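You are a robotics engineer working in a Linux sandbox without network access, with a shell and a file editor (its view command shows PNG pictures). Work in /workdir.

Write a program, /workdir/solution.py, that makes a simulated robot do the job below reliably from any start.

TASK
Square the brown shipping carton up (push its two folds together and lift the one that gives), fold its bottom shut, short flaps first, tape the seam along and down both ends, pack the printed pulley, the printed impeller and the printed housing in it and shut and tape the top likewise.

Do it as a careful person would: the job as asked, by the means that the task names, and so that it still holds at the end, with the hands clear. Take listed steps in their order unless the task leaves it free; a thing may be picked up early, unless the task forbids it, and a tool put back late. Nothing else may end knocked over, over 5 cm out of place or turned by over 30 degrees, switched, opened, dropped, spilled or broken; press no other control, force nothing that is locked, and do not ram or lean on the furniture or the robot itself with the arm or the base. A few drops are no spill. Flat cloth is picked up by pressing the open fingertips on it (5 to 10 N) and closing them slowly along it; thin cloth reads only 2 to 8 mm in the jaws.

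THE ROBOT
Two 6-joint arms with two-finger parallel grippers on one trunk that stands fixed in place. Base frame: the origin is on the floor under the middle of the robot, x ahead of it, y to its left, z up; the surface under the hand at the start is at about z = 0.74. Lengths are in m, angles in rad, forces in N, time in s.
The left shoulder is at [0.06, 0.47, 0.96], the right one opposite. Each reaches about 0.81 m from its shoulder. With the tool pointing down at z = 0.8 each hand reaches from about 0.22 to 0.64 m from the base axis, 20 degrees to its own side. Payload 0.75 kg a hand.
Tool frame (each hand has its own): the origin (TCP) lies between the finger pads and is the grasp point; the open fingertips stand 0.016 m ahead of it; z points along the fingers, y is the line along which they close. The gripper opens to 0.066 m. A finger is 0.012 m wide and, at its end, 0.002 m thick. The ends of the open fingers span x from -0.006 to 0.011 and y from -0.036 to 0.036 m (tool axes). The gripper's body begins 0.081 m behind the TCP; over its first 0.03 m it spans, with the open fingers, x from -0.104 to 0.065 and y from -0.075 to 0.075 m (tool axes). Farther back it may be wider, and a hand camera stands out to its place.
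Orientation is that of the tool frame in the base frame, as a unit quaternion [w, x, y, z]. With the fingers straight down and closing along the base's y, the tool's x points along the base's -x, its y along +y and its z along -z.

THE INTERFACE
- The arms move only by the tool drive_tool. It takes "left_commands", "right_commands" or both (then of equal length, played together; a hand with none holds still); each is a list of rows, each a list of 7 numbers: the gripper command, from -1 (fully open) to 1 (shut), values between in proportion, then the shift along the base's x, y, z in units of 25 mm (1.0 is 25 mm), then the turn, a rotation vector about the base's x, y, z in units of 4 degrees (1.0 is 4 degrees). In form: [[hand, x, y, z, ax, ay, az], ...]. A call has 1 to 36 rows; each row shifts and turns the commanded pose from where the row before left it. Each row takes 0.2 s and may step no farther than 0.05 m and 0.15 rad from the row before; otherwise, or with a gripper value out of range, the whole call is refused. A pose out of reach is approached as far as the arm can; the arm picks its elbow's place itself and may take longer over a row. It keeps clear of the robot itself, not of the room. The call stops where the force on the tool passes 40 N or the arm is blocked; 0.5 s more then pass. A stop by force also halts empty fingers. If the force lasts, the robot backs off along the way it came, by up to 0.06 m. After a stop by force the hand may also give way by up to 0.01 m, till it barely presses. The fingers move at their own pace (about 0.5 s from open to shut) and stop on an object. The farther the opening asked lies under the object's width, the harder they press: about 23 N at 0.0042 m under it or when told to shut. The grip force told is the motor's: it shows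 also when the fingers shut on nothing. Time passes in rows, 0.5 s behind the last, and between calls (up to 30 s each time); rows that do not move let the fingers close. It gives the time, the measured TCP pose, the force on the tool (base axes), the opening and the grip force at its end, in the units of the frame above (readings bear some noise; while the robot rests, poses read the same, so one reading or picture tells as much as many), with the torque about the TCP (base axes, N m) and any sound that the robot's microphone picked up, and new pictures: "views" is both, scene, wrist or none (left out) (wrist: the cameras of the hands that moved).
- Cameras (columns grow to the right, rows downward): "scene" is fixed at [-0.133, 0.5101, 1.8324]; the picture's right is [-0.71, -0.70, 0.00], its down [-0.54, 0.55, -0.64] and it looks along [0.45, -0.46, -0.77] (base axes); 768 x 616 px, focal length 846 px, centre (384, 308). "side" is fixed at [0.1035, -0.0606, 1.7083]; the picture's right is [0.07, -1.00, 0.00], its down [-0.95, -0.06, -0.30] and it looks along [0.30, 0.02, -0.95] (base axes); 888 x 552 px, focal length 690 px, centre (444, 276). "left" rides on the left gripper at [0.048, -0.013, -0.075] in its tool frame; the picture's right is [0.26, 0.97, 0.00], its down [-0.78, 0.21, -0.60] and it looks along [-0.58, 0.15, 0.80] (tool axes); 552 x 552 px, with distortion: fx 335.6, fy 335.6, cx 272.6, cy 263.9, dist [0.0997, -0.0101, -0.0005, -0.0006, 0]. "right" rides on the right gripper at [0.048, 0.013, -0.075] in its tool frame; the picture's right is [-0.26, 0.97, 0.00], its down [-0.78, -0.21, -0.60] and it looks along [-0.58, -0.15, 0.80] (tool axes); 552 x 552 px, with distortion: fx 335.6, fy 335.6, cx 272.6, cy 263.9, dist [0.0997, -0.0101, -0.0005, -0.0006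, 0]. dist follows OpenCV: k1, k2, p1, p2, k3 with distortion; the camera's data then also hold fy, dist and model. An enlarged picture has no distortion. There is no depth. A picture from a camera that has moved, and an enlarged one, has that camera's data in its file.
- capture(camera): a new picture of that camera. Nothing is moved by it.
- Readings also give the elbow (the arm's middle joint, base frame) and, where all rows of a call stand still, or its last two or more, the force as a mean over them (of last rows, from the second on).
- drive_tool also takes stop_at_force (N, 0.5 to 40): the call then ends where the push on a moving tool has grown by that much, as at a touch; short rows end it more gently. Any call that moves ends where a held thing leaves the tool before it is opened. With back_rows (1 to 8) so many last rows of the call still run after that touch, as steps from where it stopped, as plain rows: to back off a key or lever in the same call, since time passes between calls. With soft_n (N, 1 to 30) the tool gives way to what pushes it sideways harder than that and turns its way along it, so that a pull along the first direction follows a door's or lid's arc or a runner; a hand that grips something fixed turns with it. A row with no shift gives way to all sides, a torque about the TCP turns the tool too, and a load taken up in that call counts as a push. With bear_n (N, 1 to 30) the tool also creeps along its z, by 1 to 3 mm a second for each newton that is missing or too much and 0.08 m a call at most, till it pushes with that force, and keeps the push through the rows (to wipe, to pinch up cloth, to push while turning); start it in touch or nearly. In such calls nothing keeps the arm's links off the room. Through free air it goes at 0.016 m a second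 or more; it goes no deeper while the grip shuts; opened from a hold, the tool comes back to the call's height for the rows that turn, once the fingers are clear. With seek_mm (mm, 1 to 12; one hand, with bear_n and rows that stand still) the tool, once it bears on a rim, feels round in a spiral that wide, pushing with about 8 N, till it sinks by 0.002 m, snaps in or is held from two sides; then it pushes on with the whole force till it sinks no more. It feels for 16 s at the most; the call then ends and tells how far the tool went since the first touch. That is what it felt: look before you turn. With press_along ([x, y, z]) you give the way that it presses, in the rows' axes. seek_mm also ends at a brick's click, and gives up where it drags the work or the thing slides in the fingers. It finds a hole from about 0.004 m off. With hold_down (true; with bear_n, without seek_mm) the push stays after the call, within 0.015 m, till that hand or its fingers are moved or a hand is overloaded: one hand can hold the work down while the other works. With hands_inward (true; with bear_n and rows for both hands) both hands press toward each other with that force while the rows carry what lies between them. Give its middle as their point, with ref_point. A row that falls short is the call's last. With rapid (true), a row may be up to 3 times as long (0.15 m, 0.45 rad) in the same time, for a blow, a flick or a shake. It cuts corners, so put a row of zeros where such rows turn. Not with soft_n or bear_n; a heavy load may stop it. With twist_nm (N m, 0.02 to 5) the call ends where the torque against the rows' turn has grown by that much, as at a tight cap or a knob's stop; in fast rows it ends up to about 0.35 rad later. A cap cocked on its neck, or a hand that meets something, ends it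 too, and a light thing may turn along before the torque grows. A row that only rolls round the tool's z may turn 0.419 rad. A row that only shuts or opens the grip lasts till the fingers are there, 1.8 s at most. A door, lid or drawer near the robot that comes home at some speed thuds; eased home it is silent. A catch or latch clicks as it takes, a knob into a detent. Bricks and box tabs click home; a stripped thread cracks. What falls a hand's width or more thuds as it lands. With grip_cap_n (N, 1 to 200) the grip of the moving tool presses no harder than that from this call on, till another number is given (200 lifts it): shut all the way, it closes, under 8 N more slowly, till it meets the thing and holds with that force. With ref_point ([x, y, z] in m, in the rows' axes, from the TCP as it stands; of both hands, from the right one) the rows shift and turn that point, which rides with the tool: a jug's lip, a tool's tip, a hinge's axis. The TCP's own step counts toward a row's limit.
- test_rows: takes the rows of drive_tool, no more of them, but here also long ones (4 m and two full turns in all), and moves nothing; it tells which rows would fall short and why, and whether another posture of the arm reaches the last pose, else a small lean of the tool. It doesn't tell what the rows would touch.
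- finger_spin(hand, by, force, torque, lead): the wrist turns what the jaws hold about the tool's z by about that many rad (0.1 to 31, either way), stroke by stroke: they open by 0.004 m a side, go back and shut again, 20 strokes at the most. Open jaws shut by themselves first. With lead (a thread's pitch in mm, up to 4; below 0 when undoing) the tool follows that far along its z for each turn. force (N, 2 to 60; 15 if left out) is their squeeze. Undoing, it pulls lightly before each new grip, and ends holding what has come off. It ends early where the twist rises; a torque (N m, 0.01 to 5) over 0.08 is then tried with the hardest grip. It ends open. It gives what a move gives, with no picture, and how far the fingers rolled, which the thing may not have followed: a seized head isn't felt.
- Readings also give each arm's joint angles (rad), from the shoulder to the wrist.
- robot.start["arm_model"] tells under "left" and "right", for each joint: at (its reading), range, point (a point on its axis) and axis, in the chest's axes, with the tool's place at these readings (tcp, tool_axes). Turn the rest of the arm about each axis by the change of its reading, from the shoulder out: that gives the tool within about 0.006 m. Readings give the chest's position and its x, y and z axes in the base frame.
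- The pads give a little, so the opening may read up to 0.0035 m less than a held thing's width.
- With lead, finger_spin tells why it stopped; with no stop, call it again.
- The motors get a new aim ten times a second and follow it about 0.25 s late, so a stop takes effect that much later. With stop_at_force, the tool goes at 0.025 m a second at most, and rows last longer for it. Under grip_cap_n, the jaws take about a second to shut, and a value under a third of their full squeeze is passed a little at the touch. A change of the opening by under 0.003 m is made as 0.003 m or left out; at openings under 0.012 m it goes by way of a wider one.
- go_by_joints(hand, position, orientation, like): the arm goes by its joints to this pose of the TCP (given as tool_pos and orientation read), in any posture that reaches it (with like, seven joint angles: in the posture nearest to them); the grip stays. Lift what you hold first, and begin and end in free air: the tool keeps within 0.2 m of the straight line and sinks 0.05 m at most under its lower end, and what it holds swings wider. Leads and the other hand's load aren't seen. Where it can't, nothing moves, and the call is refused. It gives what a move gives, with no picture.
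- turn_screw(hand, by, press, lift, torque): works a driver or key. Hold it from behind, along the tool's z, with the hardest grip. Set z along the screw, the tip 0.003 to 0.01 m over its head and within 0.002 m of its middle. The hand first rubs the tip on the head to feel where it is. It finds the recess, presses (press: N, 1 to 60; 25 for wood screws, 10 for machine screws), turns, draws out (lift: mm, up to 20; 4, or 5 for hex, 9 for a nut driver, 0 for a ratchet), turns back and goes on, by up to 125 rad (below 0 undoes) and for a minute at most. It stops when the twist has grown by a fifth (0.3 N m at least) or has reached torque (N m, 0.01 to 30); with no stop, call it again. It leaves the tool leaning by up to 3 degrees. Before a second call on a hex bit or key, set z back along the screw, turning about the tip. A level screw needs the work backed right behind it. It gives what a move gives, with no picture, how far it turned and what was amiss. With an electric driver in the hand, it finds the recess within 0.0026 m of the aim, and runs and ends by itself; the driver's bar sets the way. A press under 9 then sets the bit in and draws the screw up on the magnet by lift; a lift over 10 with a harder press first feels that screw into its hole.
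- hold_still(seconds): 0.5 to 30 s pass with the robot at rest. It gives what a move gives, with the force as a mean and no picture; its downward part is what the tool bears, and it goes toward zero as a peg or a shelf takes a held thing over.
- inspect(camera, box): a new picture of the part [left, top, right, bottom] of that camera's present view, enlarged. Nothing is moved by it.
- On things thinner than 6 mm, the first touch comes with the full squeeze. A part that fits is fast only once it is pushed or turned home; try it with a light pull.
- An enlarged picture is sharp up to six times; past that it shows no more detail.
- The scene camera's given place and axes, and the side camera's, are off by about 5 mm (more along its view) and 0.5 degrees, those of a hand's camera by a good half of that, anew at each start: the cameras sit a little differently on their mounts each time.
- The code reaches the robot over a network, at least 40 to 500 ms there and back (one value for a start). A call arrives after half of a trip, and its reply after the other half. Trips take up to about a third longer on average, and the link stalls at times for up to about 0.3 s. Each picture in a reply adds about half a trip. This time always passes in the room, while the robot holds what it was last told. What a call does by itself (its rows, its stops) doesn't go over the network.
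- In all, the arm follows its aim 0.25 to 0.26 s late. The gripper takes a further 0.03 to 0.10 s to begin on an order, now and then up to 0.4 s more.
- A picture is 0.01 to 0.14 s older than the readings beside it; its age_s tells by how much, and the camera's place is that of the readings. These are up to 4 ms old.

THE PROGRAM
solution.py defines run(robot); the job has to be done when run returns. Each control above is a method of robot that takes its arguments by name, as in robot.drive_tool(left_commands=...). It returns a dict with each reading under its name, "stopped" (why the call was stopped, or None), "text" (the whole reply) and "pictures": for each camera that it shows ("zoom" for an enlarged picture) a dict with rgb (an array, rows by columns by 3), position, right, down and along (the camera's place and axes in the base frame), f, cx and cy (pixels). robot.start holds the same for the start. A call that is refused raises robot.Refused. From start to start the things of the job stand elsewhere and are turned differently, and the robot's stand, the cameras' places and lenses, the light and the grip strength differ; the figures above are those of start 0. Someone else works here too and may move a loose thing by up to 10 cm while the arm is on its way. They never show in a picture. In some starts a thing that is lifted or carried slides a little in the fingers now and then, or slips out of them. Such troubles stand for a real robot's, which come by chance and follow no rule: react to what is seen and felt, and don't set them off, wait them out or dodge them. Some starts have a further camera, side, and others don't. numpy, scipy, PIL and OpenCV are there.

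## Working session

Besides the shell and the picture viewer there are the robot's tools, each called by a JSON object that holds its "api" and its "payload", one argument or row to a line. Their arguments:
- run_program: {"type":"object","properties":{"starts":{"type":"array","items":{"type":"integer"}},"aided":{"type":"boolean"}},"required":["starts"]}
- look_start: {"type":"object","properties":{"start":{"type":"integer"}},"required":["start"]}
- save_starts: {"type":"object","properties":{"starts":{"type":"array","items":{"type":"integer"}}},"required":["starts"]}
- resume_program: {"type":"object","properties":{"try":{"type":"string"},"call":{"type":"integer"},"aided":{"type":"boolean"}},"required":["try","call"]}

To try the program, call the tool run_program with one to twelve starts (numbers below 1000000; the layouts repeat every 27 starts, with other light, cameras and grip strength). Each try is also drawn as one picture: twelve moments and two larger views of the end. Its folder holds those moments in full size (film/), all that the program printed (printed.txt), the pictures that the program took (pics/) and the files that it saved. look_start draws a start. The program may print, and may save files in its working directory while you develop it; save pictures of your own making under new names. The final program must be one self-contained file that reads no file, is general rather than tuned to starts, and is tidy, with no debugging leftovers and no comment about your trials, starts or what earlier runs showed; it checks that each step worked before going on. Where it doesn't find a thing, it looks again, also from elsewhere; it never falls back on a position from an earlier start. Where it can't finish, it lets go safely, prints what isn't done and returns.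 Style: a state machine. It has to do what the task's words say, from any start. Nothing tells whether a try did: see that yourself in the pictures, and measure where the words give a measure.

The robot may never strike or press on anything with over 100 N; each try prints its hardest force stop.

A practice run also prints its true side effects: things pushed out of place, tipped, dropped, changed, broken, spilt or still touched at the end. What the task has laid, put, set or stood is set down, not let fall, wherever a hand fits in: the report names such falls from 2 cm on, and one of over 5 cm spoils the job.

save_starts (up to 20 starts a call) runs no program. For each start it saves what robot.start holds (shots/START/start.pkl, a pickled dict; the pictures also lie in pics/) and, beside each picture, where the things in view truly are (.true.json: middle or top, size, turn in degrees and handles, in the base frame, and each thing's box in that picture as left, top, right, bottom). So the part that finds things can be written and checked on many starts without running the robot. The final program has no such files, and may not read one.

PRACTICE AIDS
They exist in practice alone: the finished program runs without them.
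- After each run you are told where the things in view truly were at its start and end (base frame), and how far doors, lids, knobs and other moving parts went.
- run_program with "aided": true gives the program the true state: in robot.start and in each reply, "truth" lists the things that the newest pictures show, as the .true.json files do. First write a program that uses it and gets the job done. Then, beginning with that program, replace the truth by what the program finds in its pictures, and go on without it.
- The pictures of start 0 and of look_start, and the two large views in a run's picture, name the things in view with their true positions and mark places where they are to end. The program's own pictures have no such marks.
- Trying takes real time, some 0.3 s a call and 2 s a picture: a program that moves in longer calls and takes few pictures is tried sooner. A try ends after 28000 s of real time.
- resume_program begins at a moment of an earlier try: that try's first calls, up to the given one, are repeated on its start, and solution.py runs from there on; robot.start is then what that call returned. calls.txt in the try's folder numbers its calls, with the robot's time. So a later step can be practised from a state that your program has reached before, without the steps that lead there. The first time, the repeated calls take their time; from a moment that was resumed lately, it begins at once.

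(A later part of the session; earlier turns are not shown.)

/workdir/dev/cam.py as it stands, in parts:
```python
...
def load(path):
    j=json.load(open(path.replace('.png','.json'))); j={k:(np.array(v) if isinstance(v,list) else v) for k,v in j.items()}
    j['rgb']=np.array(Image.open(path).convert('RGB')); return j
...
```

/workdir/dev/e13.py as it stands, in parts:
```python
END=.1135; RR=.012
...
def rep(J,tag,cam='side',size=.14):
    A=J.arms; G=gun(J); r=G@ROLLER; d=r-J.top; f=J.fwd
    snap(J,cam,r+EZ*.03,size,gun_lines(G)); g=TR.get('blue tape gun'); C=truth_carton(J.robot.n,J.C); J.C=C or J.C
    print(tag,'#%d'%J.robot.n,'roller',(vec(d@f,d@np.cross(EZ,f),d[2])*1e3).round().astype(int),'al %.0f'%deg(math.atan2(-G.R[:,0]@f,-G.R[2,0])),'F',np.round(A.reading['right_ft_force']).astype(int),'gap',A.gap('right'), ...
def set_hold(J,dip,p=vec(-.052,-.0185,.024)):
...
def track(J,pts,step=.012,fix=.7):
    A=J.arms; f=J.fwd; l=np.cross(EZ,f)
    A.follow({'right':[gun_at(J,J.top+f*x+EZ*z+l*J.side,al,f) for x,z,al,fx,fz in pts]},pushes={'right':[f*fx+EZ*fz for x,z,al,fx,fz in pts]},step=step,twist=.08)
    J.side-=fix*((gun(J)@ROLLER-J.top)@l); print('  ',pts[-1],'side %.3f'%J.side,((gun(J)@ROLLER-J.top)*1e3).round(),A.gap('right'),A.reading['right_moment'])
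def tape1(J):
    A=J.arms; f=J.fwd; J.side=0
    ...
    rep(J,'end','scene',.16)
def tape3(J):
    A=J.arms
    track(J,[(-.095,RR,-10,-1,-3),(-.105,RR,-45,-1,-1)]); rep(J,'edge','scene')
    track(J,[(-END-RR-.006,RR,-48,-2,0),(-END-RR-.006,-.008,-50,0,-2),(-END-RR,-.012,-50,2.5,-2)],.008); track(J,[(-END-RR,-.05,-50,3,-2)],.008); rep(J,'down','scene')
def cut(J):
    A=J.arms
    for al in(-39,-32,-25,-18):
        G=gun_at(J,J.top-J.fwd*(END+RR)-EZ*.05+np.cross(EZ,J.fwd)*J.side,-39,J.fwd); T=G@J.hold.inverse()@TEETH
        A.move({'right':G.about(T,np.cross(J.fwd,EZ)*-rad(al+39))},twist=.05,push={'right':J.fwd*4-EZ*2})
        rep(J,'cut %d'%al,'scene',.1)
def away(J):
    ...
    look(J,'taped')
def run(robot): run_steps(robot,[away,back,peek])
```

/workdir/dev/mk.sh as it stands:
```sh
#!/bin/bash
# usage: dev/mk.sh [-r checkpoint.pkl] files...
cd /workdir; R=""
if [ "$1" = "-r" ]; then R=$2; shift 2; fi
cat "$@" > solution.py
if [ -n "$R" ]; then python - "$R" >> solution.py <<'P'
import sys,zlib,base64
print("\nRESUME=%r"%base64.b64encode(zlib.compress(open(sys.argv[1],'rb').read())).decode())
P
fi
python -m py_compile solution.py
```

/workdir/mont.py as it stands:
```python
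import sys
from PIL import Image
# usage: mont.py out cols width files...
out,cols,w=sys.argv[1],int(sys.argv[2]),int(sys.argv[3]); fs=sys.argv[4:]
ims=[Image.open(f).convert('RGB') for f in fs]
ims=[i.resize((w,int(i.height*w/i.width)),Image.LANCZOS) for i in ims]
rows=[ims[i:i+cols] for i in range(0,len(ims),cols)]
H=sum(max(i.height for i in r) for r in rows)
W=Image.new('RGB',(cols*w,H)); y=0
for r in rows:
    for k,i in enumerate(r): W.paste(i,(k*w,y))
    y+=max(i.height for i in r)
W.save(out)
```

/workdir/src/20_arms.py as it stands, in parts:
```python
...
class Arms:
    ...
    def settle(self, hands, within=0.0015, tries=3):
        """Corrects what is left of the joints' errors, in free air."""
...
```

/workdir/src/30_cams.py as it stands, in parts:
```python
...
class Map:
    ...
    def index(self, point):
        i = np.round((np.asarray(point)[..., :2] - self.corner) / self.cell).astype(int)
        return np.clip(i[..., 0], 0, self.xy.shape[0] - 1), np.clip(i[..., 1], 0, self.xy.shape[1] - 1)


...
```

View /tmp/m.png

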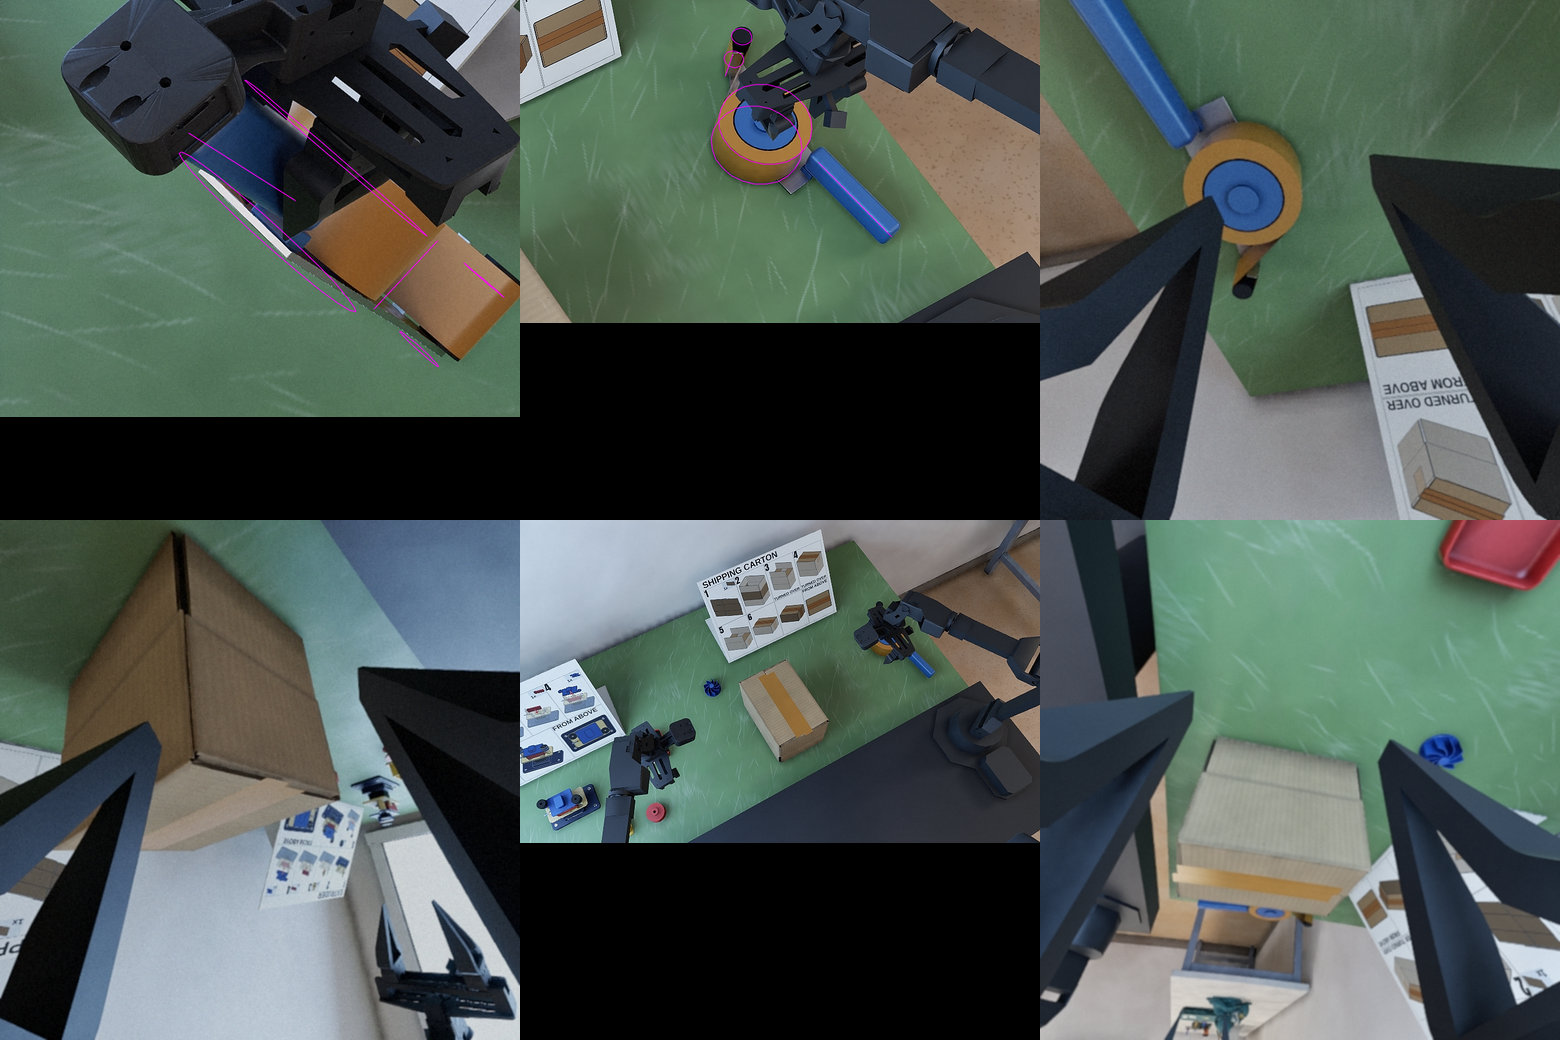

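```bash
cd /workdir; python - <<'E'
from PIL import Image
import glob
a=Image.open('runs/039_start15/ov_209.png').crop((160,100,380,320)).resize((660,660),Image.LANCZOS)
b=Image.open(sorted(glob.glob('runs/039_start15/pics/*_left.png'))[-1]).crop((120,280,380,440)).resize((858,528),Image.LANCZOS)
c=Image.open('runs/038_start15/ov_173.png'); print(c.size); c=c.crop((300,280,640,560)).resize((800,660),Image.LANCZOS)
d=Image.open('runs/038_start15/ov_178.png'); d=d.crop((300,220,640,500)).resize((760,626),Image.LANCZOS)
m=Image.new('RGB',(1600,1320)); m.paste(a,(0,0)); m.paste(b,(700,0)); m.paste(c,(0,660)); m.paste(d,(820,660)); m.save('/tmp/m.png')
E
grep -o '"text": "[^"]*"' -r runs/038_start15/calls.txt | head -2; python - <<'E'
import pickle
for l in pickle.load(open('/workdir/runs/038_start15/log.pkl','rb')):
    t=l['r']['text']
    if 'sound' in t or 'hear' in t or 'micro' in t: print(l['n'],t[-300:])
print(l['r'].keys()); print(t)
E
```

```text
(768, 616)
160 rce: 31.8
right_joint angles: [0.712, 0.517, 0.0, 0.78, 0.494, 1.232, -0.955]
right_elbow: [0.2109, -0.339, 1.1909]
right joints allow a turn about the tool's z of: [4.014, -2.094]
chest position: [-0.0, -0.0002, 0.96]
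chest axes: [[1.0, 0.0, 0.0003], [0.0, 1.0, 0.0], [-0.0003, 0.0, 1.0]]
heard: rip
161 force: 31.9
right_joint angles: [0.723, 0.421, 0.0, 0.923, 0.499, 1.22, -0.939]
right_elbow: [0.193, -0.353, 1.2089]
right joints allow a turn about the tool's z of: [3.84, -2.094]
chest position: [-0.0, -0.0002, 0.96]
chest axes: [[1.0, 0.0, 0.0003], [0.0, 1.0, 0.0], [-0.0003, 0.0, 1.0]]
heard: rip
170 force: 31.9
right_joint angles: [0.74, 0.394, 0.0, 0.962, 0.525, 1.255, -0.885]
right_elbow: [0.186, -0.3549, 1.214]
right joints allow a turn about the tool's z of: [3.84, -2.094]
chest position: [-0.0, -0.0002, 0.96]
chest axes: [[1.0, 0.0, 0.0002], [0.0, 1.0, 0.0], [-0.0002, 0.0, 1.0]]
heard: rip
171 orce: 32.2
right_joint angles: [0.82, 0.248, 0.0, 1.187, 0.503, 1.143, -0.857]
right_elbow: [0.1491, -0.3741, 1.236]
right joints allow a turn about the tool's z of: [3.84, -2.094]
chest position: [-0.0, -0.0002, 0.96]
chest axes: [[1.0, 0.0, 0.0002], [0.0, 1.0, 0.0], [-0.0002, 0.0, 1.0]]
heard: rip
172 31.4
right_joint angles: [0.929, 0.093, 0.0, 1.396, 0.456, 1.045, -0.777]
right_elbow: [0.1119, -0.4001, 1.253]
right joints allow a turn about the tool's z of: [3.84, -2.269]
chest position: [-0.0, -0.0002, 0.96]
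chest axes: [[1.0, 0.0, 0.0002], [0.0, 1.0, 0.0], [-0.0002, 0.0, 1.0]]
heard: rip, rip
179 rce: 32.5
right_joint angles: [1.552, -0.129, 0.0, 2.079, -1.004, 0.524, 0.403]
right_elbow: [0.06, -0.45, 1.2651]
right joints allow a turn about the tool's z of: [2.618, -3.316]
chest position: [-0.0, -0.0002, 0.96]
chest axes: [[1.0, 0.0, 0.0003], [0.0, 1.0, 0.0], [-0.0003, 0.0, 1.0]]
heard: snap
dict_keys(['stopped', 'text', 'clock', 'left_tool_pos', 'left_orientation', 'left_ft_force', 'left_moment', 'left_finger_gap', 'left_finger_force', 'left_joint angles', 'left_elbow', 'right_tool_pos', 'right_orientation', 'right_ft_force', 'right_moment', 'right_finger_gap', 'right_finger_force', 'right_joint angles', 'right_elbow', "right joints allow a turn about the tool's z of", 'chest position', 'chest axes'])
clock: 286.1
left_tool_pos: [0.3659, 0.0418, 0.9268]
left_orientation: [0.256, 0.672, 0.651, -0.244]
left_ft_force: [0.6, 0.7, 18.9]
left_moment: [-0.19, 0.81, 0.06]
left_finger_gap: 0.0659
left_finger_force: 0.1
left_joint angles: [0.771, 0.361, 0.0, 1.707, 0.82, 0.7, -1.379]
left_elbow: [0.1759, 0.357, 1.22]
right_tool_pos: [0.1814, -0.0301, 1.0722]
right_orientation: [-0.351, 0.686, -0.614, -0.17]
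right_ft_force: [2.4, 10.1, -2.4]
right_moment: [0.03, 0.17, -0.06]
right_finger_gap: 0.0221
right_finger_force: 32.6
right_joint angles: [1.306, -0.138, 0.0, 1.888, -0.017, 0.59, -0.365]
right_elbow: [0.0651, -0.4528, 1.2648]
right joints allow a turn about the tool's z of: [3.316, -2.618]
chest position: [-0.0, -0.0002, 0.96]
chest axes: [[1.0, 0.0, 0.0002], [0.0, 1.0, 0.0], [-0.0002, 0.0, 1.0]]
```

View /tmp/m.png

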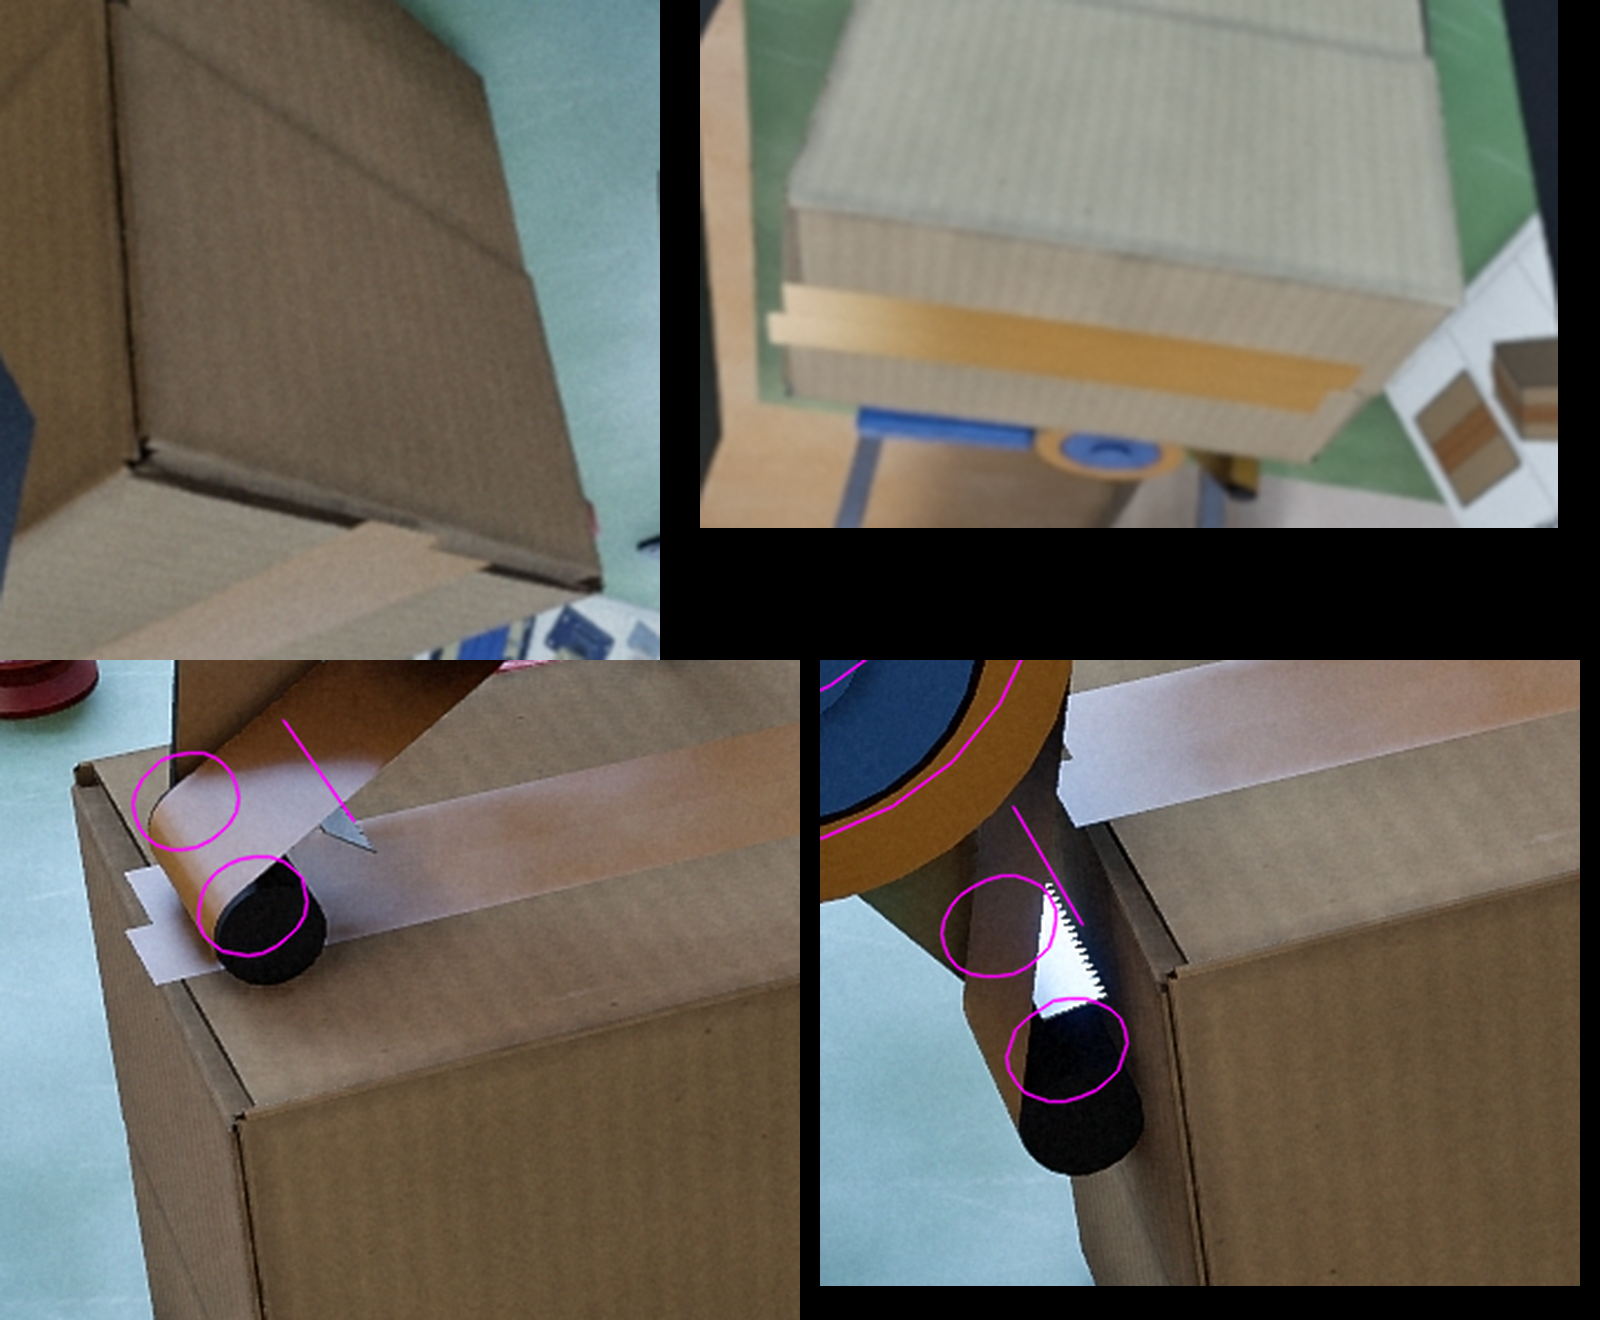

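```bash
cd /workdir; python - <<'E'
import pickle,glob,re
for f in sorted(glob.glob('/workdir/runs/0[23]*/log.pkl')):
    out=[(l['n'],re.findall('heard: (.*)',l['r']['text'])) for l in pickle.load(open(f,'rb')) if 'heard' in l['r']['text']]
    if out: print(f[14:17],out)
E
python - <<'E'
from PIL import Image
import glob
fs=sorted(glob.glob('/workdir/runs/036_start15/ov_15*.png')); print(fs)
a=Image.open(fs[0]); a=a.crop((440,220,768,616)).resize((984,1188),Image.LANCZOS); a.save('/tmp/m.png')
E
```

```text
035 [(166, ['rip, rip']), (174, ['rip']), (177, ['rip, rip'])]
037 [(160, ['rip']), (164, ['rip'])]
038 [(160, ['rip']), (161, ['rip']), (170, ['rip']), (171, ['rip']), (172, ['rip, rip']), (179, ['snap'])]
['/workdir/runs/036_start15/ov_152.png', '/workdir/runs/036_start15/ov_153.png']
```

View /tmp/m.png

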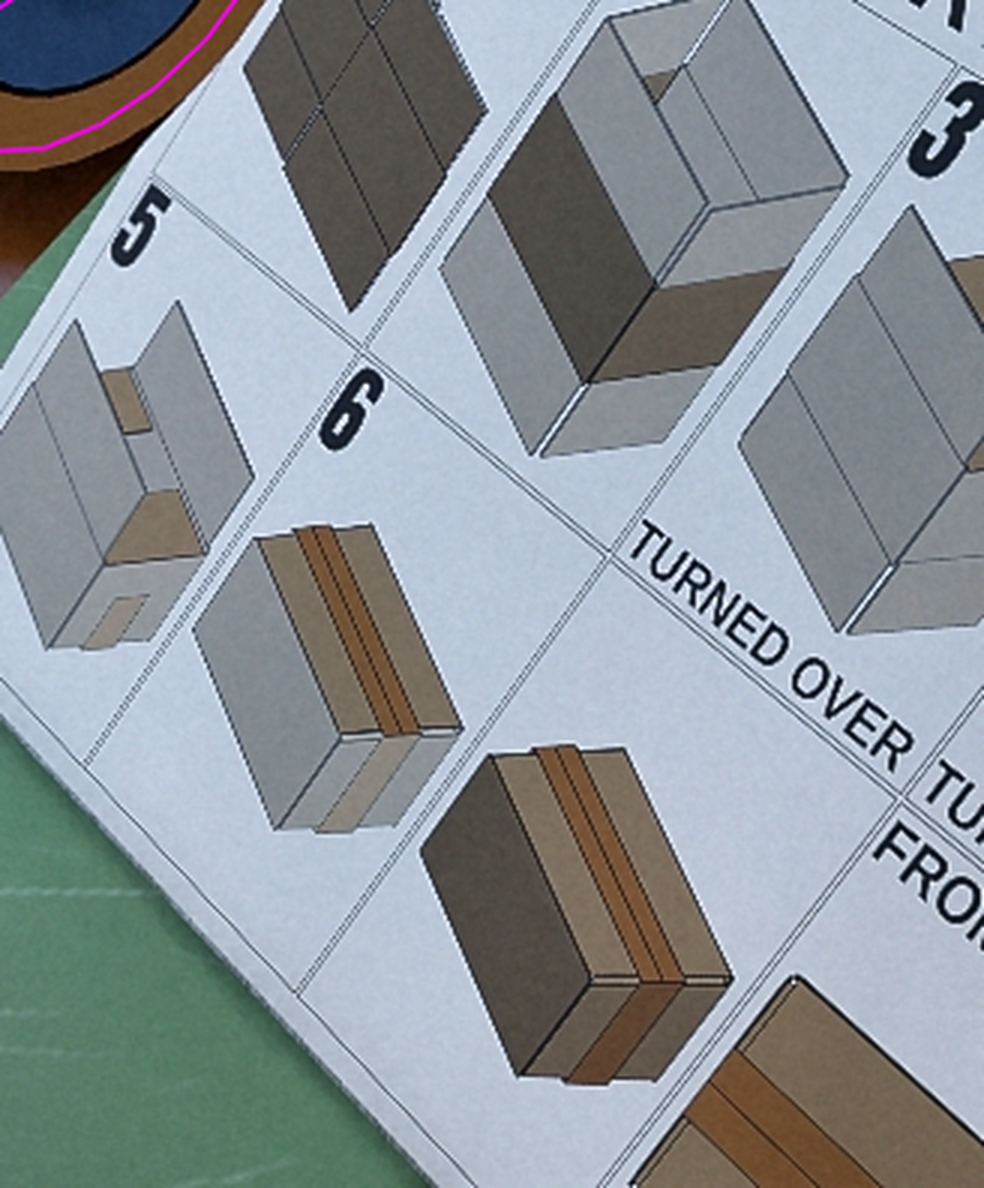

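```bash
cd /workdir
python - <<'E'
s=open('dev/e13.py').read()
s=s.replace("A.reading['right_moment'])\ndef tape1","A.reading['right_moment'],heard(J))\ndef tape1").replace("A.reading.get('sound') or '')","heard(J))")
s="import re\ndef heard(J): return re.findall('heard: (.*)',J.arms.reading['text'])\n"+s
i=s.index('def tape3'); j=s.index('def cut')
s=s[:i]+'''def tape3(J):
    A=J.arms
    track(J,[(-.095,RR,-10,-1,-3),(-.10,RR+.003,-56,-1,0)])
    track(J,[(-END-RR-.008,RR+.003,-56,0,0),(-END-RR-.008,.0,-56,0,0),(-END-RR,.0,-56,2.5,0)],.008,0); rep(J,'edge','scene',.1); rep(J,'edge','side',.1)
    for z in(-.01,-.02,-.03,-.04,-.05): track(J,[(-END-RR,z,-56,3,-1)],.008)
    rep(J,'down','scene',.1); rep(J,'down','side',.1)
'''+s[j:]
s=s.replace("for al in(-39,-32,-25,-18):","for al in(-48,-43,-38,-33):").replace("rep(J,'cut %d'%al,'scene',.1)","print(al,heard(J))")
s=s.replace("[away,back,peek]","[tape2,tape3,cut,away,back,peek]")
open('dev/e13.py','w').write(s)
E
dev/mk.sh -r runs/038_start15/ck_173_tape2.pkl src/*.py dev/h.py dev/e10.py dev/e13.py
```

```text
(no output)
```

{"api": "resume_program", "payload": {
  "try": "038_start15",
  "call": 173,
  "aided": true
}}

```text
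start 15: the program ran to its end; ended at 329 s after 44 calls; force stops 0; side effects: none; picture: runs/040_start15/film.png
truly, at the start (base frame, m): brown shipping carton middle [0.37, -0.095, 0.742], turned -90.0 degrees; printed pulley middle [0.282, 0.121, 0.755], turned -2.0 degrees; brown shipping carton inside top [0.325, -0.095, 0.818], turned -90.0 degrees; printed impeller middle [0.585, 0.117, 0.754], turned 124.0 degrees; printed housing middle [0.429, 0.256, 0.757], turned -140.0 degrees; brown shipping carton left wall middle [0.37, -0.06, 0.748], turned to 2.0 degrees (shut 90.0, open 0.0); brown shipping carton left bottom flap middle [0.285, -0.06, 0.748], turned to 0.0 degrees (shut 90.0, open 0.0); brown shipping carton front bottom flap middle [0.281, -0.095, 0.742], turned to 0.0 degrees (shut 90.0, open 0.0); brown shipping carton back wall middle [0.37, -0.245, 0.751], turned to 178.0 degrees (shut 90.0, open 0.0); brown shipping carton back bottom flap middle [0.281, -0.245, 0.751], turned to 0.0 degrees (shut 90.0, open 0.0); brown shipping carton left top flap middle [0.455, -0.06, 0.748], turned to 0.0 degrees (shut 90.0, open 0.0); brown shipping carton front top flap middle [0.459, -0.095, 0.742], turned to 0.0 degrees (shut 90.0, open 0.0); brown shipping carton right wall middle [0.37, -0.28, 0.744], turned to 2.0 degrees (shut 90.0, open 0.0); brown shipping carton back top flap middle [0.459, -0.245, 0.751], turned to 0.0 degrees (shut 90.0, open 0.0); brown shipping carton right bottom flap middle [0.285, -0.28, 0.744], turned to -0.0 degrees (shut 90.0, open 0.0); brown shipping carton right top flap middle [0.455, -0.28, 0.744], turned to -0.0 degrees (shut 90.0, open 0.0)
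truly, at the end (base frame, m): brown shipping carton middle [0.377, 0.046, 0.866], turned -178.0 degrees; printed pulley middle [0.308, 0.424, 0.755], turned 60.0 degrees; brown shipping carton inside top [0.381, -0.03, 0.911], turned -178.0 degrees; printed impeller middle [0.585, 0.117, 0.754], turned 124.0 degrees; printed housing middle [0.324, 0.523, 0.757], turned 180.0 degrees; brown shipping carton back wall middle [0.378, -0.107, 0.866], turned to 92.5 degrees (shut 90.0, open 0.0); brown shipping carton back bottom flap middle [0.376, -0.069, 0.917], turned to 90.4 degrees (shut 90.0, open 0.0); brown shipping carton right bottom flap middle [0.304, -0.035, 0.912], turned to 91.5 degrees (shut 90.0, open 0.0); brown shipping carton left bottom flap middle [0.451, -0.026, 0.911], turned to 92.8 degrees (shut 90.0, open 0.0); brown shipping carton right wall middle [0.266, -0.035, 0.866], turned to 87.5 degrees (shut 90.0, open 0.0); brown shipping carton back top flap middle [0.378, -0.106, 0.778], turned to 1.3 degrees (shut 90.0, open 0.0); brown shipping carton front bottom flap middle [0.379, 0.008, 0.917], turned to 90.3 degrees (shut 90.0, open 0.0); red scrap tray middle [0.49, 0.38, 0.754], turned -90.0 degrees; blue tape gun middle [0.427, -0.483, 0.769], turned 9.0 degrees; brown shipping carton left wall middle [0.489, -0.026, 0.866], turned to 87.5 degrees (shut 90.0, open 0.0); thumb nut middle [0.424, 0.587, 0.834], turned -90.0 degrees
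truly, parts that move: brown shipping carton left wall turns from 90 (shut) to 0 (open) degrees: 2 at the start, 2 to 87.5 on the way, 87.5 at the end; brown shipping carton left bottom flap turns from 90 (shut) to 0 (open) degrees: 0 at the start, 0 to 93.4 on the way, 92.8 at the end; brown shipping carton front bottom flap turns from 90 (shut) to 0 (open) degrees: 0 at the start, 0 to 90.4 on the way, 90.3 at the end; brown shipping carton back wall turns from 90 (shut) to 0 (open) degrees: 178 at the start, 92.5 to 178 on the way, 92.5 at the end; brown shipping carton back bottom flap turns from 90 (shut) to 0 (open) degrees: 0 at the start, 0 to 90.4 on the way, 90.4 at the end; brown shipping carton left top flap turns from 90 (shut) to 0 (open) degrees: 0 at the start, 0 to 0 on the way, 0 at the end; brown shipping carton front top flap turns from 90 (shut) to 0 (open) degrees: 0 at the start, 0 to 1.6 on the way, 0.1 at the end; brown shipping carton right wall turns from 90 (shut) to 0 (open) degrees: 2 at the start, 2 to 87.5 on the way, 87.5 at the end
   (-0.1, 0.015, -56, -1, 0) side -0.000 [-102.   -1.   14.] 0.0219 [-0.03, 0.44, 0.06] []
   (-0.1255, 0.0, -56, 2.5, 0) side -0.000 [-117.   -3.   10.] 0.0219 [0.07, 0.42, -0.12] []
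edge #177 roller [-117    2   10] al -59 F [-4  9 -3] gap 0.0219 (1.0, 88) (array([ 0.378, -0.029,  0.866]), [90, 90])  []
edge #179 roller [-117    2   10] al -59 F [-4  9 -3] gap 0.0219 (1.0, 88) (array([ 0.378, -0.029,  0.866]), [90, 90])  []
   (-0.1255, -0.01, -56, 3, -1) side -0.003 [-110.   -1.   10.] 0.0219 [-0.05, -0.51, 0.12] []
   (-0.1255, -0.02, -56, 3, -1) side -0.003 [-108.   -4.    5.] 0.0221 [-0.03, -0.86, 0.02] []
   (-0.1255, -0.03, -56, 3, -1) side -0.005 [-107.   -3.   -4.] 0.023 [-0.06, -1.07, -0.12] []
   (-0.1255, -0.04, -56, 3, -1) side -0.008 [-106.   -0.   -8.] 0.0235 [0.08, -1.42, 0.26] []
   (-0.1255, -0.05, -56, 3, -1) side -0.008 [-105.   -3.  -16.] 0.0243 [-0.07, -1.64, 0.09] []
down #185 roller [-105    1  -16] al -62 F [-1  2 10] gap 0.0243 (0.0, 80) (array([ 0.378, -0.029,  0.866]), [90, 90])  []
down #186 roller [-105    1  -16] al -62 F [-1  2 10] gap 0.0243 (0.0, 80) (array([ 0.378, -0.029,  0.866]), [90, 90])  []
-48 []
-43 []
-38 []
-33 []
away #193 roller [-137    1  -20] al -38 F [2 6 7] gap 0.0265 (-8.0, 72) (array([ 0.378, -0.029,  0.866]), [90, 90])  []
over #202 roller [ 179 -493 -131] al -42 F [0 1 0] gap 0.0219 (3.0, 46) (array([ 0.377, -0.031,  0.866]), [90, 90])  []
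down #203 t=312 r p[ 0.374 -0.511  0.762] miss[-1 -1 -2] F[1 1 3] 
taped #217 C[ 0.378 -0.03   0.866] x[1.   0.04 0.  ] z[ 0. -0. -1.] sq=88 bot(f,l,b,r)=[90, 93, 90, 92] top=[0, 0, 1, 0]
```

```bash
cd /workdir; d=$(ls -d runs/* | tail -1); ls $d; python mont.py /tmp/m.png 3 520 $(ls $d/ov_*.png | sed -n '1,5p;$p')
```

```text
calls.txt
ck_186_tape3.pkl
ck_190_cut.pkl
ck_193_away.pkl
ck_208_back.pkl
ck_217_peek.pkl
film
film.png
log.pkl
look_217.pkl
ov_177.png
ov_179.png
ov_185.png
ov_186.png
ov_193.png
ov_202.png
ov_207.png
ov_208.png
ov_211.png
pics
printed.txt
solution.py
```

View /tmp/m.png

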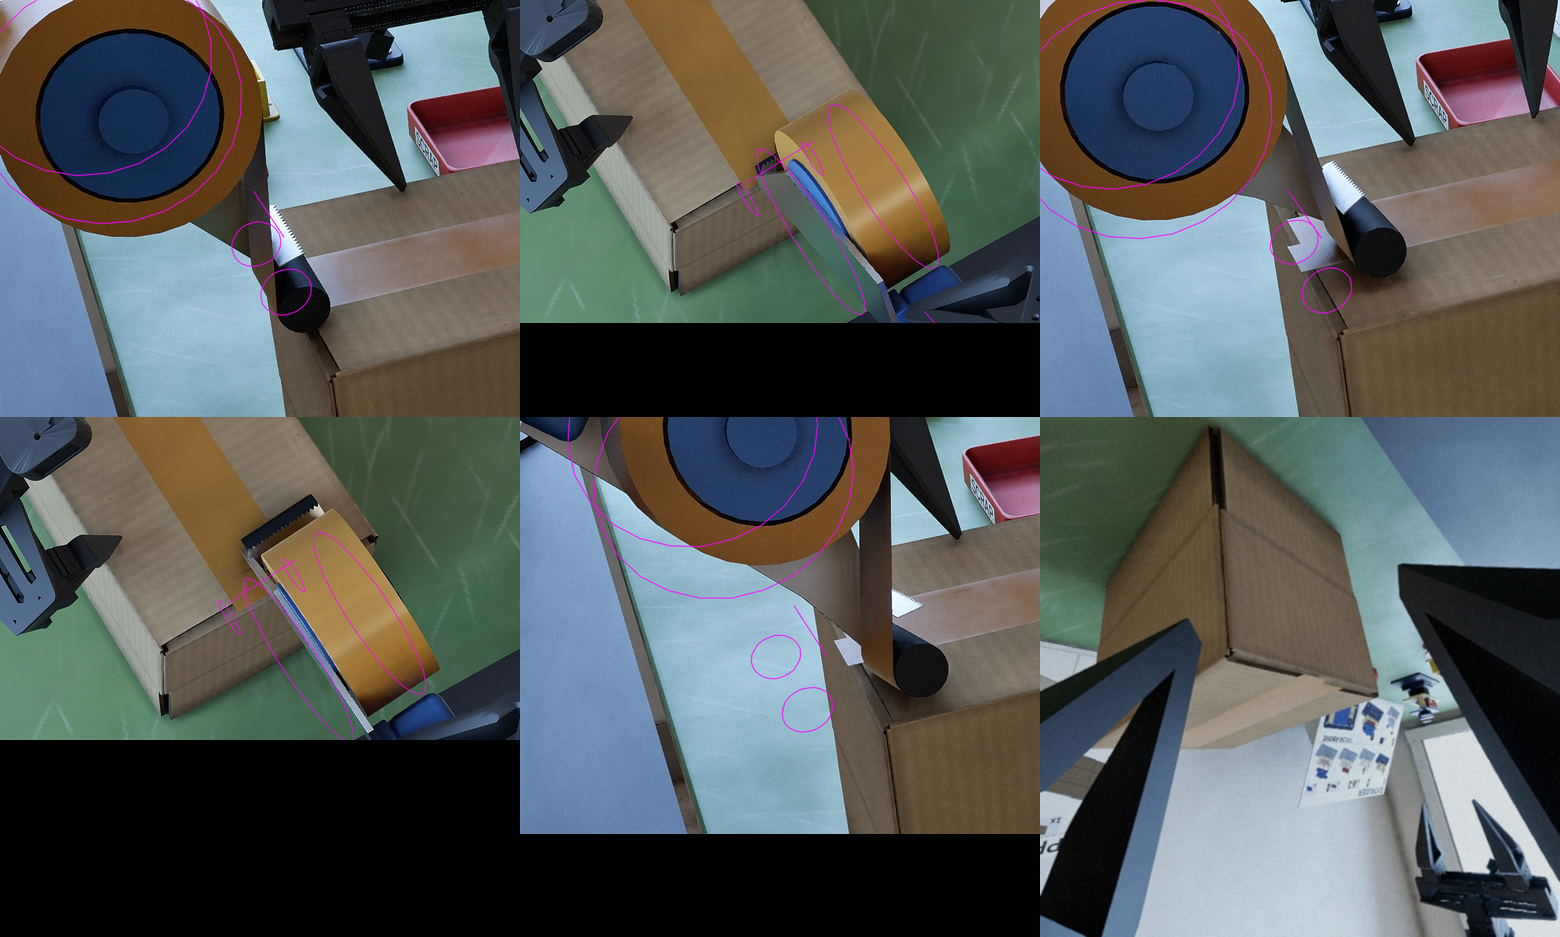

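```bash
cd /workdir; python - <<'E'
s=open('dev/e13.py').read()
i=s.index('def tape3'); j=s.index('def cut')
s=s[:i]+'''def tape3(J):
    A=J.arms; W=-END-RR
    track(J,[(-.095,RR,-10,-1,-3),(-.10,RR+.01,-10,0,0),(W-.02,RR+.01,-30,0,0),(W-.02,-.012,-52,0,0)],fix=0); A.settle(['right']); rep(J,'off','side',.1)
    track(J,[(W,-.012,-52,0,0),(W,-.012,-52,2.5,0)],.006,0); rep(J,'edge','side',.1)
    for k in range(3):
        for z in(-.02,-.03,-.04,-.05)[::(-1)**k]+((-.01,) if k==1 else ()):
            track(J,[(W,z,-52,3+k*.5,0)],.008,0)
            if heard(J): break
        else: rep(J,'none','side',.1); J.side+=.01; continue
        break
    track(J,[(W,-.05,-52,3,0)],.008,0); rep(J,'down','side',.1)
'''+s[j:]
s=s.replace("[tape2,tape3,cut,away,back,peek]","[tape2,tape3,cut,away]")
open('dev/e13.py','w').write(s)
E
dev/mk.sh -r runs/038_start15/ck_173_tape2.pkl src/*.py dev/h.py dev/e10.py dev/e13.py
```

```text
(no output)
```

{"api": "resume_program", "payload": {
  "try": "038_start15",
  "call": 173,
  "aided": true
}}

```text
start 15: the program ran to its end; ended at 300 s after 30 calls; force stops 0; side effects: order carton front bottom is still touched; order gun is still touched; picture: runs/041_start15/film.png
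truly, at the start (base frame, m): brown shipping carton middle [0.37, -0.095, 0.742], turned -90.0 degrees; printed pulley middle [0.282, 0.121, 0.755], turned -2.0 degrees; brown shipping carton inside top [0.325, -0.095, 0.818], turned -90.0 degrees; printed impeller middle [0.585, 0.117, 0.754], turned 124.0 degrees; printed housing middle [0.429, 0.256, 0.757], turned -140.0 degrees; brown shipping carton left wall middle [0.37, -0.06, 0.748], turned to 2.0 degrees (shut 90.0, open 0.0); brown shipping carton left bottom flap middle [0.285, -0.06, 0.748], turned to 0.0 degrees (shut 90.0, open 0.0); brown shipping carton front bottom flap middle [0.281, -0.095, 0.742], turned to 0.0 degrees (shut 90.0, open 0.0); brown shipping carton back wall middle [0.37, -0.245, 0.751], turned to 178.0 degrees (shut 90.0, open 0.0); brown shipping carton back bottom flap middle [0.281, -0.245, 0.751], turned to 0.0 degrees (shut 90.0, open 0.0); brown shipping carton left top flap middle [0.455, -0.06, 0.748], turned to 0.0 degrees (shut 90.0, open 0.0); brown shipping carton front top flap middle [0.459, -0.095, 0.742], turned to 0.0 degrees (shut 90.0, open 0.0); brown shipping carton right wall middle [0.37, -0.28, 0.744], turned to 2.0 degrees (shut 90.0, open 0.0); brown shipping carton back top flap middle [0.459, -0.245, 0.751], turned to 0.0 degrees (shut 90.0, open 0.0); brown shipping carton right bottom flap middle [0.285, -0.28, 0.744], turned to -0.0 degrees (shut 90.0, open 0.0); brown shipping carton right top flap middle [0.455, -0.28, 0.744], turned to -0.0 degrees (shut 90.0, open 0.0)
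truly, at the end (base frame, m): brown shipping carton middle [0.378, 0.048, 0.866], turned -178.0 degrees; brown shipping carton inside top [0.381, -0.028, 0.911], turned -178.0 degrees; printed impeller middle [0.585, 0.117, 0.754], turned 124.0 degrees; printed housing middle [0.324, 0.523, 0.757], turned 180.0 degrees; brown shipping carton front bottom flap middle [0.379, 0.01, 0.917], turned to 90.3 degrees (shut 90.0, open 0.0); blue tape gun middle [0.187, -0.024, 1.007], turned 3.0 degrees; brown shipping carton left bottom flap middle [0.451, -0.024, 0.911], turned to 92.8 degrees (shut 90.0, open 0.0); brown shipping carton right bottom flap middle [0.304, -0.033, 0.912], turned to 91.5 degrees (shut 90.0, open 0.0); brown shipping carton back bottom flap middle [0.376, -0.067, 0.917], turned to 90.1 degrees (shut 90.0, open 0.0); brown shipping carton left wall middle [0.49, -0.024, 0.866], turned to 87.5 degrees (shut 90.0, open 0.0); brown shipping carton right wall middle [0.266, -0.033, 0.866], turned to 87.5 degrees (shut 90.0, open 0.0); brown shipping carton front top flap middle [0.378, 0.047, 0.778], turned to 1.5 degrees (shut 90.0, open 0.0); brown shipping carton back wall middle [0.378, -0.105, 0.866], turned to 92.5 degrees (shut 90.0, open 0.0); brown shipping carton left top flap middle [0.49, -0.024, 0.782], turned to 0.0 degrees (shut 90.0, open 0.0); brown shipping carton right top flap middle [0.266, -0.033, 0.781], turned to 0.0 degrees (shut 90.0, open 0.0); brown shipping carton back top flap middle [0.378, -0.106, 0.778], turned to -0.0 degrees (shut 90.0, open 0.0)
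truly, parts that move: brown shipping carton left wall turns from 90 (shut) to 0 (open) degrees: 2 at the start, 2 to 87.5 on the way, 87.5 at the end; brown shipping carton left bottom flap turns from 90 (shut) to 0 (open) degrees: 0 at the start, 0 to 93.4 on the way, 92.8 at the end; brown shipping carton front bottom flap turns from 90 (shut) to 0 (open) degrees: 0 at the start, 0 to 90.4 on the way, 90.3 at the end; brown shipping carton back wall turns from 90 (shut) to 0 (open) degrees: 178 at the start, 92.5 to 178 on the way, 92.5 at the end; brown shipping carton back bottom flap turns from 90 (shut) to 0 (open) degrees: 0 at the start, 0 to 90.3 on the way, 90.1 at the end; brown shipping carton left top flap turns from 90 (shut) to 0 (open) degrees: 0 at the start, 0 to 0 on the way, 0 at the end; brown shipping carton front top flap turns from 90 (shut) to 0 (open) degrees: 0 at the start, 0 to 1.6 on the way, 1.5 at the end; brown shipping carton right wall turns from 90 (shut) to 0 (open) degrees: 2 at the start, 2 to 87.5 on the way, 87.5 at the end
   (-0.1455, -0.012, -52, 0, 0) side 0.002 [-142.   -2.  -11.] 0.0216 [-0.05, 0.47, 0.09] []
off #178 roller [-145    1  -12] al -52 F [-2  9 -5] gap 0.0216 (3.0, 90) (array([ 0.378, -0.029,  0.866]), [90, 90])  []
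   (-0.1255, -0.012, -52, 2.5, 0) side 0.002 [-126.   -2.   -7.] 0.0219 [0.07, 1.07, -0.24] []
edge #180 roller [-126    3   -7] al -53 F [-7 10 -4] gap 0.0219 (4.0, 91) (array([ 0.378, -0.029,  0.866]), [90, 90])  []
   (-0.1255, -0.02, -52, 3.0, 0) side 0.002 [-124.    0.  -13.] 0.0219 [-0.11, 0.82, -0.26] []
   (-0.1255, -0.03, -52, 3.0, 0) side 0.002 [-124.    0.  -23.] 0.0219 [-0.1, 0.81, -0.22] []
   (-0.1255, -0.04, -52, 3.0, 0) side 0.002 [-124.   -0.  -34.] 0.0219 [0.09, 0.84, 0.11] []
   (-0.1255, -0.05, -52, 3.0, 0) side 0.002 [-123.   -2.  -43.] 0.0219 [-0.09, 0.89, -0.17] []
none #185 roller [-123    3  -43] al -53 F [-4  1  2] gap 0.0219 (3.0, 90) (array([ 0.378, -0.029,  0.866]), [90, 90])  []
   (-0.1255, -0.05, -52, 3.5, 0) side 0.012 [-121.    8.  -42.] 0.0221 [0.14, 0.67, -0.27] []
   (-0.1255, -0.04, -52, 3.5, 0) side 0.012 [-120.    9.  -30.] 0.0224 [0.16, 0.95, 0.11] []
   (-0.1255, -0.03, -52, 3.5, 0) side 0.012 [-119.    9.  -21.] 0.0224 [0.17, 0.88, 0.08] []
   (-0.1255, -0.02, -52, 3.5, 0) side 0.012 [-119.    8.  -11.] 0.0224 [0.23, 0.88, 0.1] []
   (-0.1255, -0.01, -52, 3.5, 0) side 0.012 [-119.    8.   -2.] 0.0224 [0.21, 0.88, 0.12] []
none #191 roller [-119   13   -2] al -54 F [ -4   2 -12] gap 0.0224 (2.0, 90) (array([ 0.378, -0.029,  0.866]), [90, 90])  []
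   (-0.1255, -0.02, -52, 4.0, 0) side 0.022 [-118.   19.  -11.] 0.0224 [-0.09, 0.98, -0.05] []
   (-0.1255, -0.03, -52, 4.0, 0) side 0.022 [-117.   18.  -21.] 0.0227 [-0.09, 0.88, -0.25] ['rip']
   (-0.1255, -0.05, -52, 3, 0) side 0.022 [-116.   16.  -44.] 0.0224 [-0.09, 0.7, -0.21] []
down #195 roller [-115   21  -44] al -54 F [-4  1  1] gap 0.0224 (0.0, 90) (array([ 0.378, -0.029,  0.866]), [90, 90])  []
-48 []
-43 ['snap']
-38 []
-33 []
away #203 roller [-152   20  -50] al -34 F [ 2 12 -2] gap 0.0224 (3.0, 90) (array([ 0.378, -0.029,  0.866]), [90, 90])  []
```

```bash
cd /workdir; d=$(ls -d runs/* | tail -1); ls $d | grep ck; python mont.py /tmp/m.png 3 520 $(ls $d/ov_*.png | sed -n '1,6p')
```

```text
ck_195_tape3.pkl
ck_199_cut.pkl
ck_203_away.pkl
```

View /tmp/m.png

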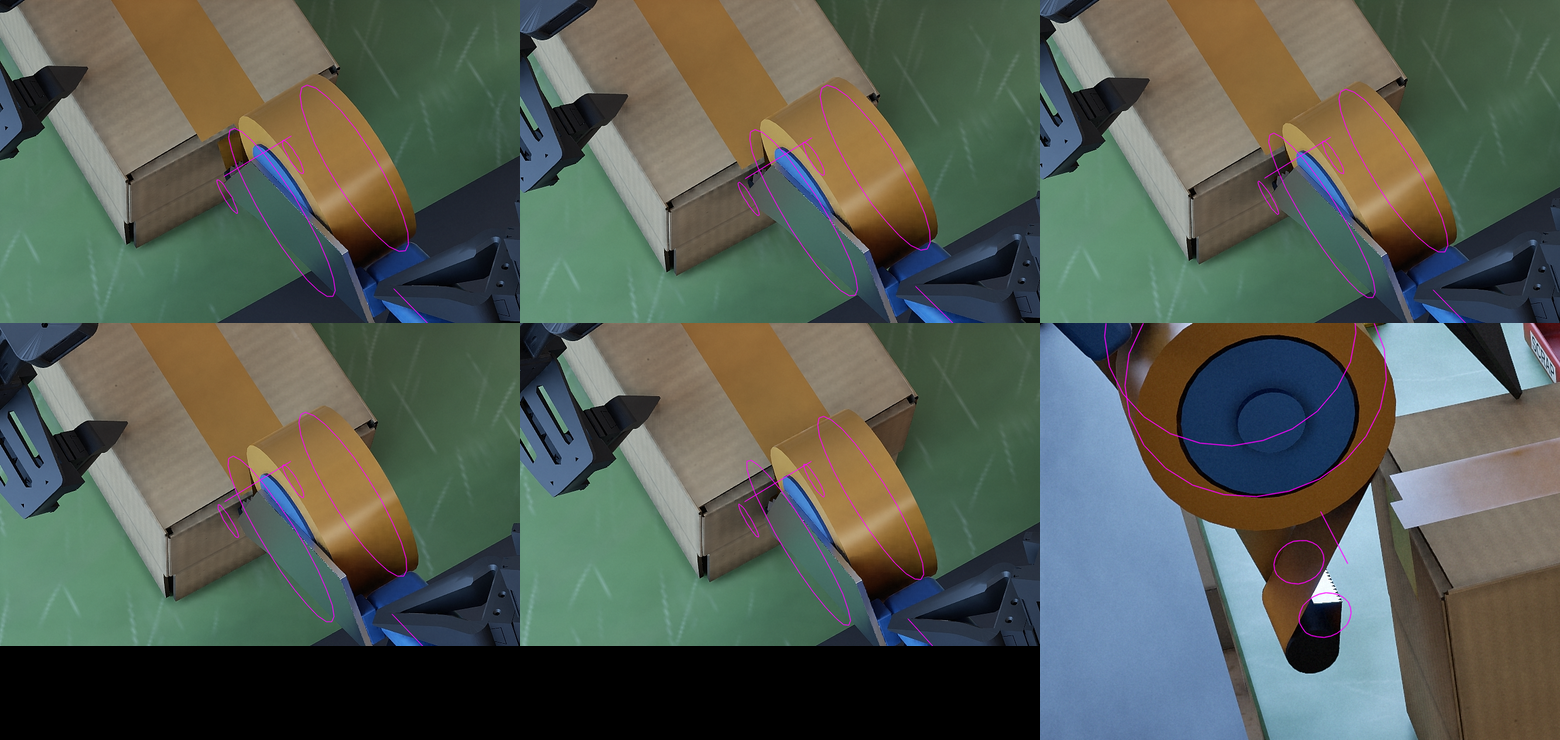

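```bash
cd /workdir; python - <<'E'
s=open('dev/e13.py').read()
i=s.index('def tape3'); j=s.index('def cut')
s=s[:i]+'''def tape3(J):
    A=J.arms; W=-END-RR; al=-58
    track(J,[(-.095,RR,-10,-1,-3),(-.10,RR+.01,-10,0,0),(W-.02,RR+.01,-30,0,0),(W-.02,-.014,al,0,0)],fix=0); A.settle(['right'])
    track(J,[(W,-.014,al,0,0),(W,-.014,al,2.5,-.5)],.006,0)
    for k in range(3):
        for z in(-.02,-.03,-.04,-.05)[::(-1)**k]+((-.014,) if k==1 else ()):
            track(J,[(W,z,al,5.5+k,(-1)**(k+1))],.008,0)
            if heard(J): break
        else: rep(J,'none','side',.1); continue
        break
    track(J,[(W,-.05,al,5,0)],.008,0); rep(J,'down','side',.1)
'''+s[j:]
s=s.replace("[tape2,tape3,cut,away]","[tape2,tape3,cut,away,back,peek]").replace("print(al,heard(J))","print(al,heard(J))\n        if heard(J): break").replace("in(-48,-43,-38,-33)","in(-53,-48,-43,-38,-33)")
open('dev/e13.py','w').write(s)
E
dev/mk.sh -r runs/038_start15/ck_173_tape2.pkl src/*.py dev/h.py dev/e10.py dev/e13.py
```

```text
(no output)
```

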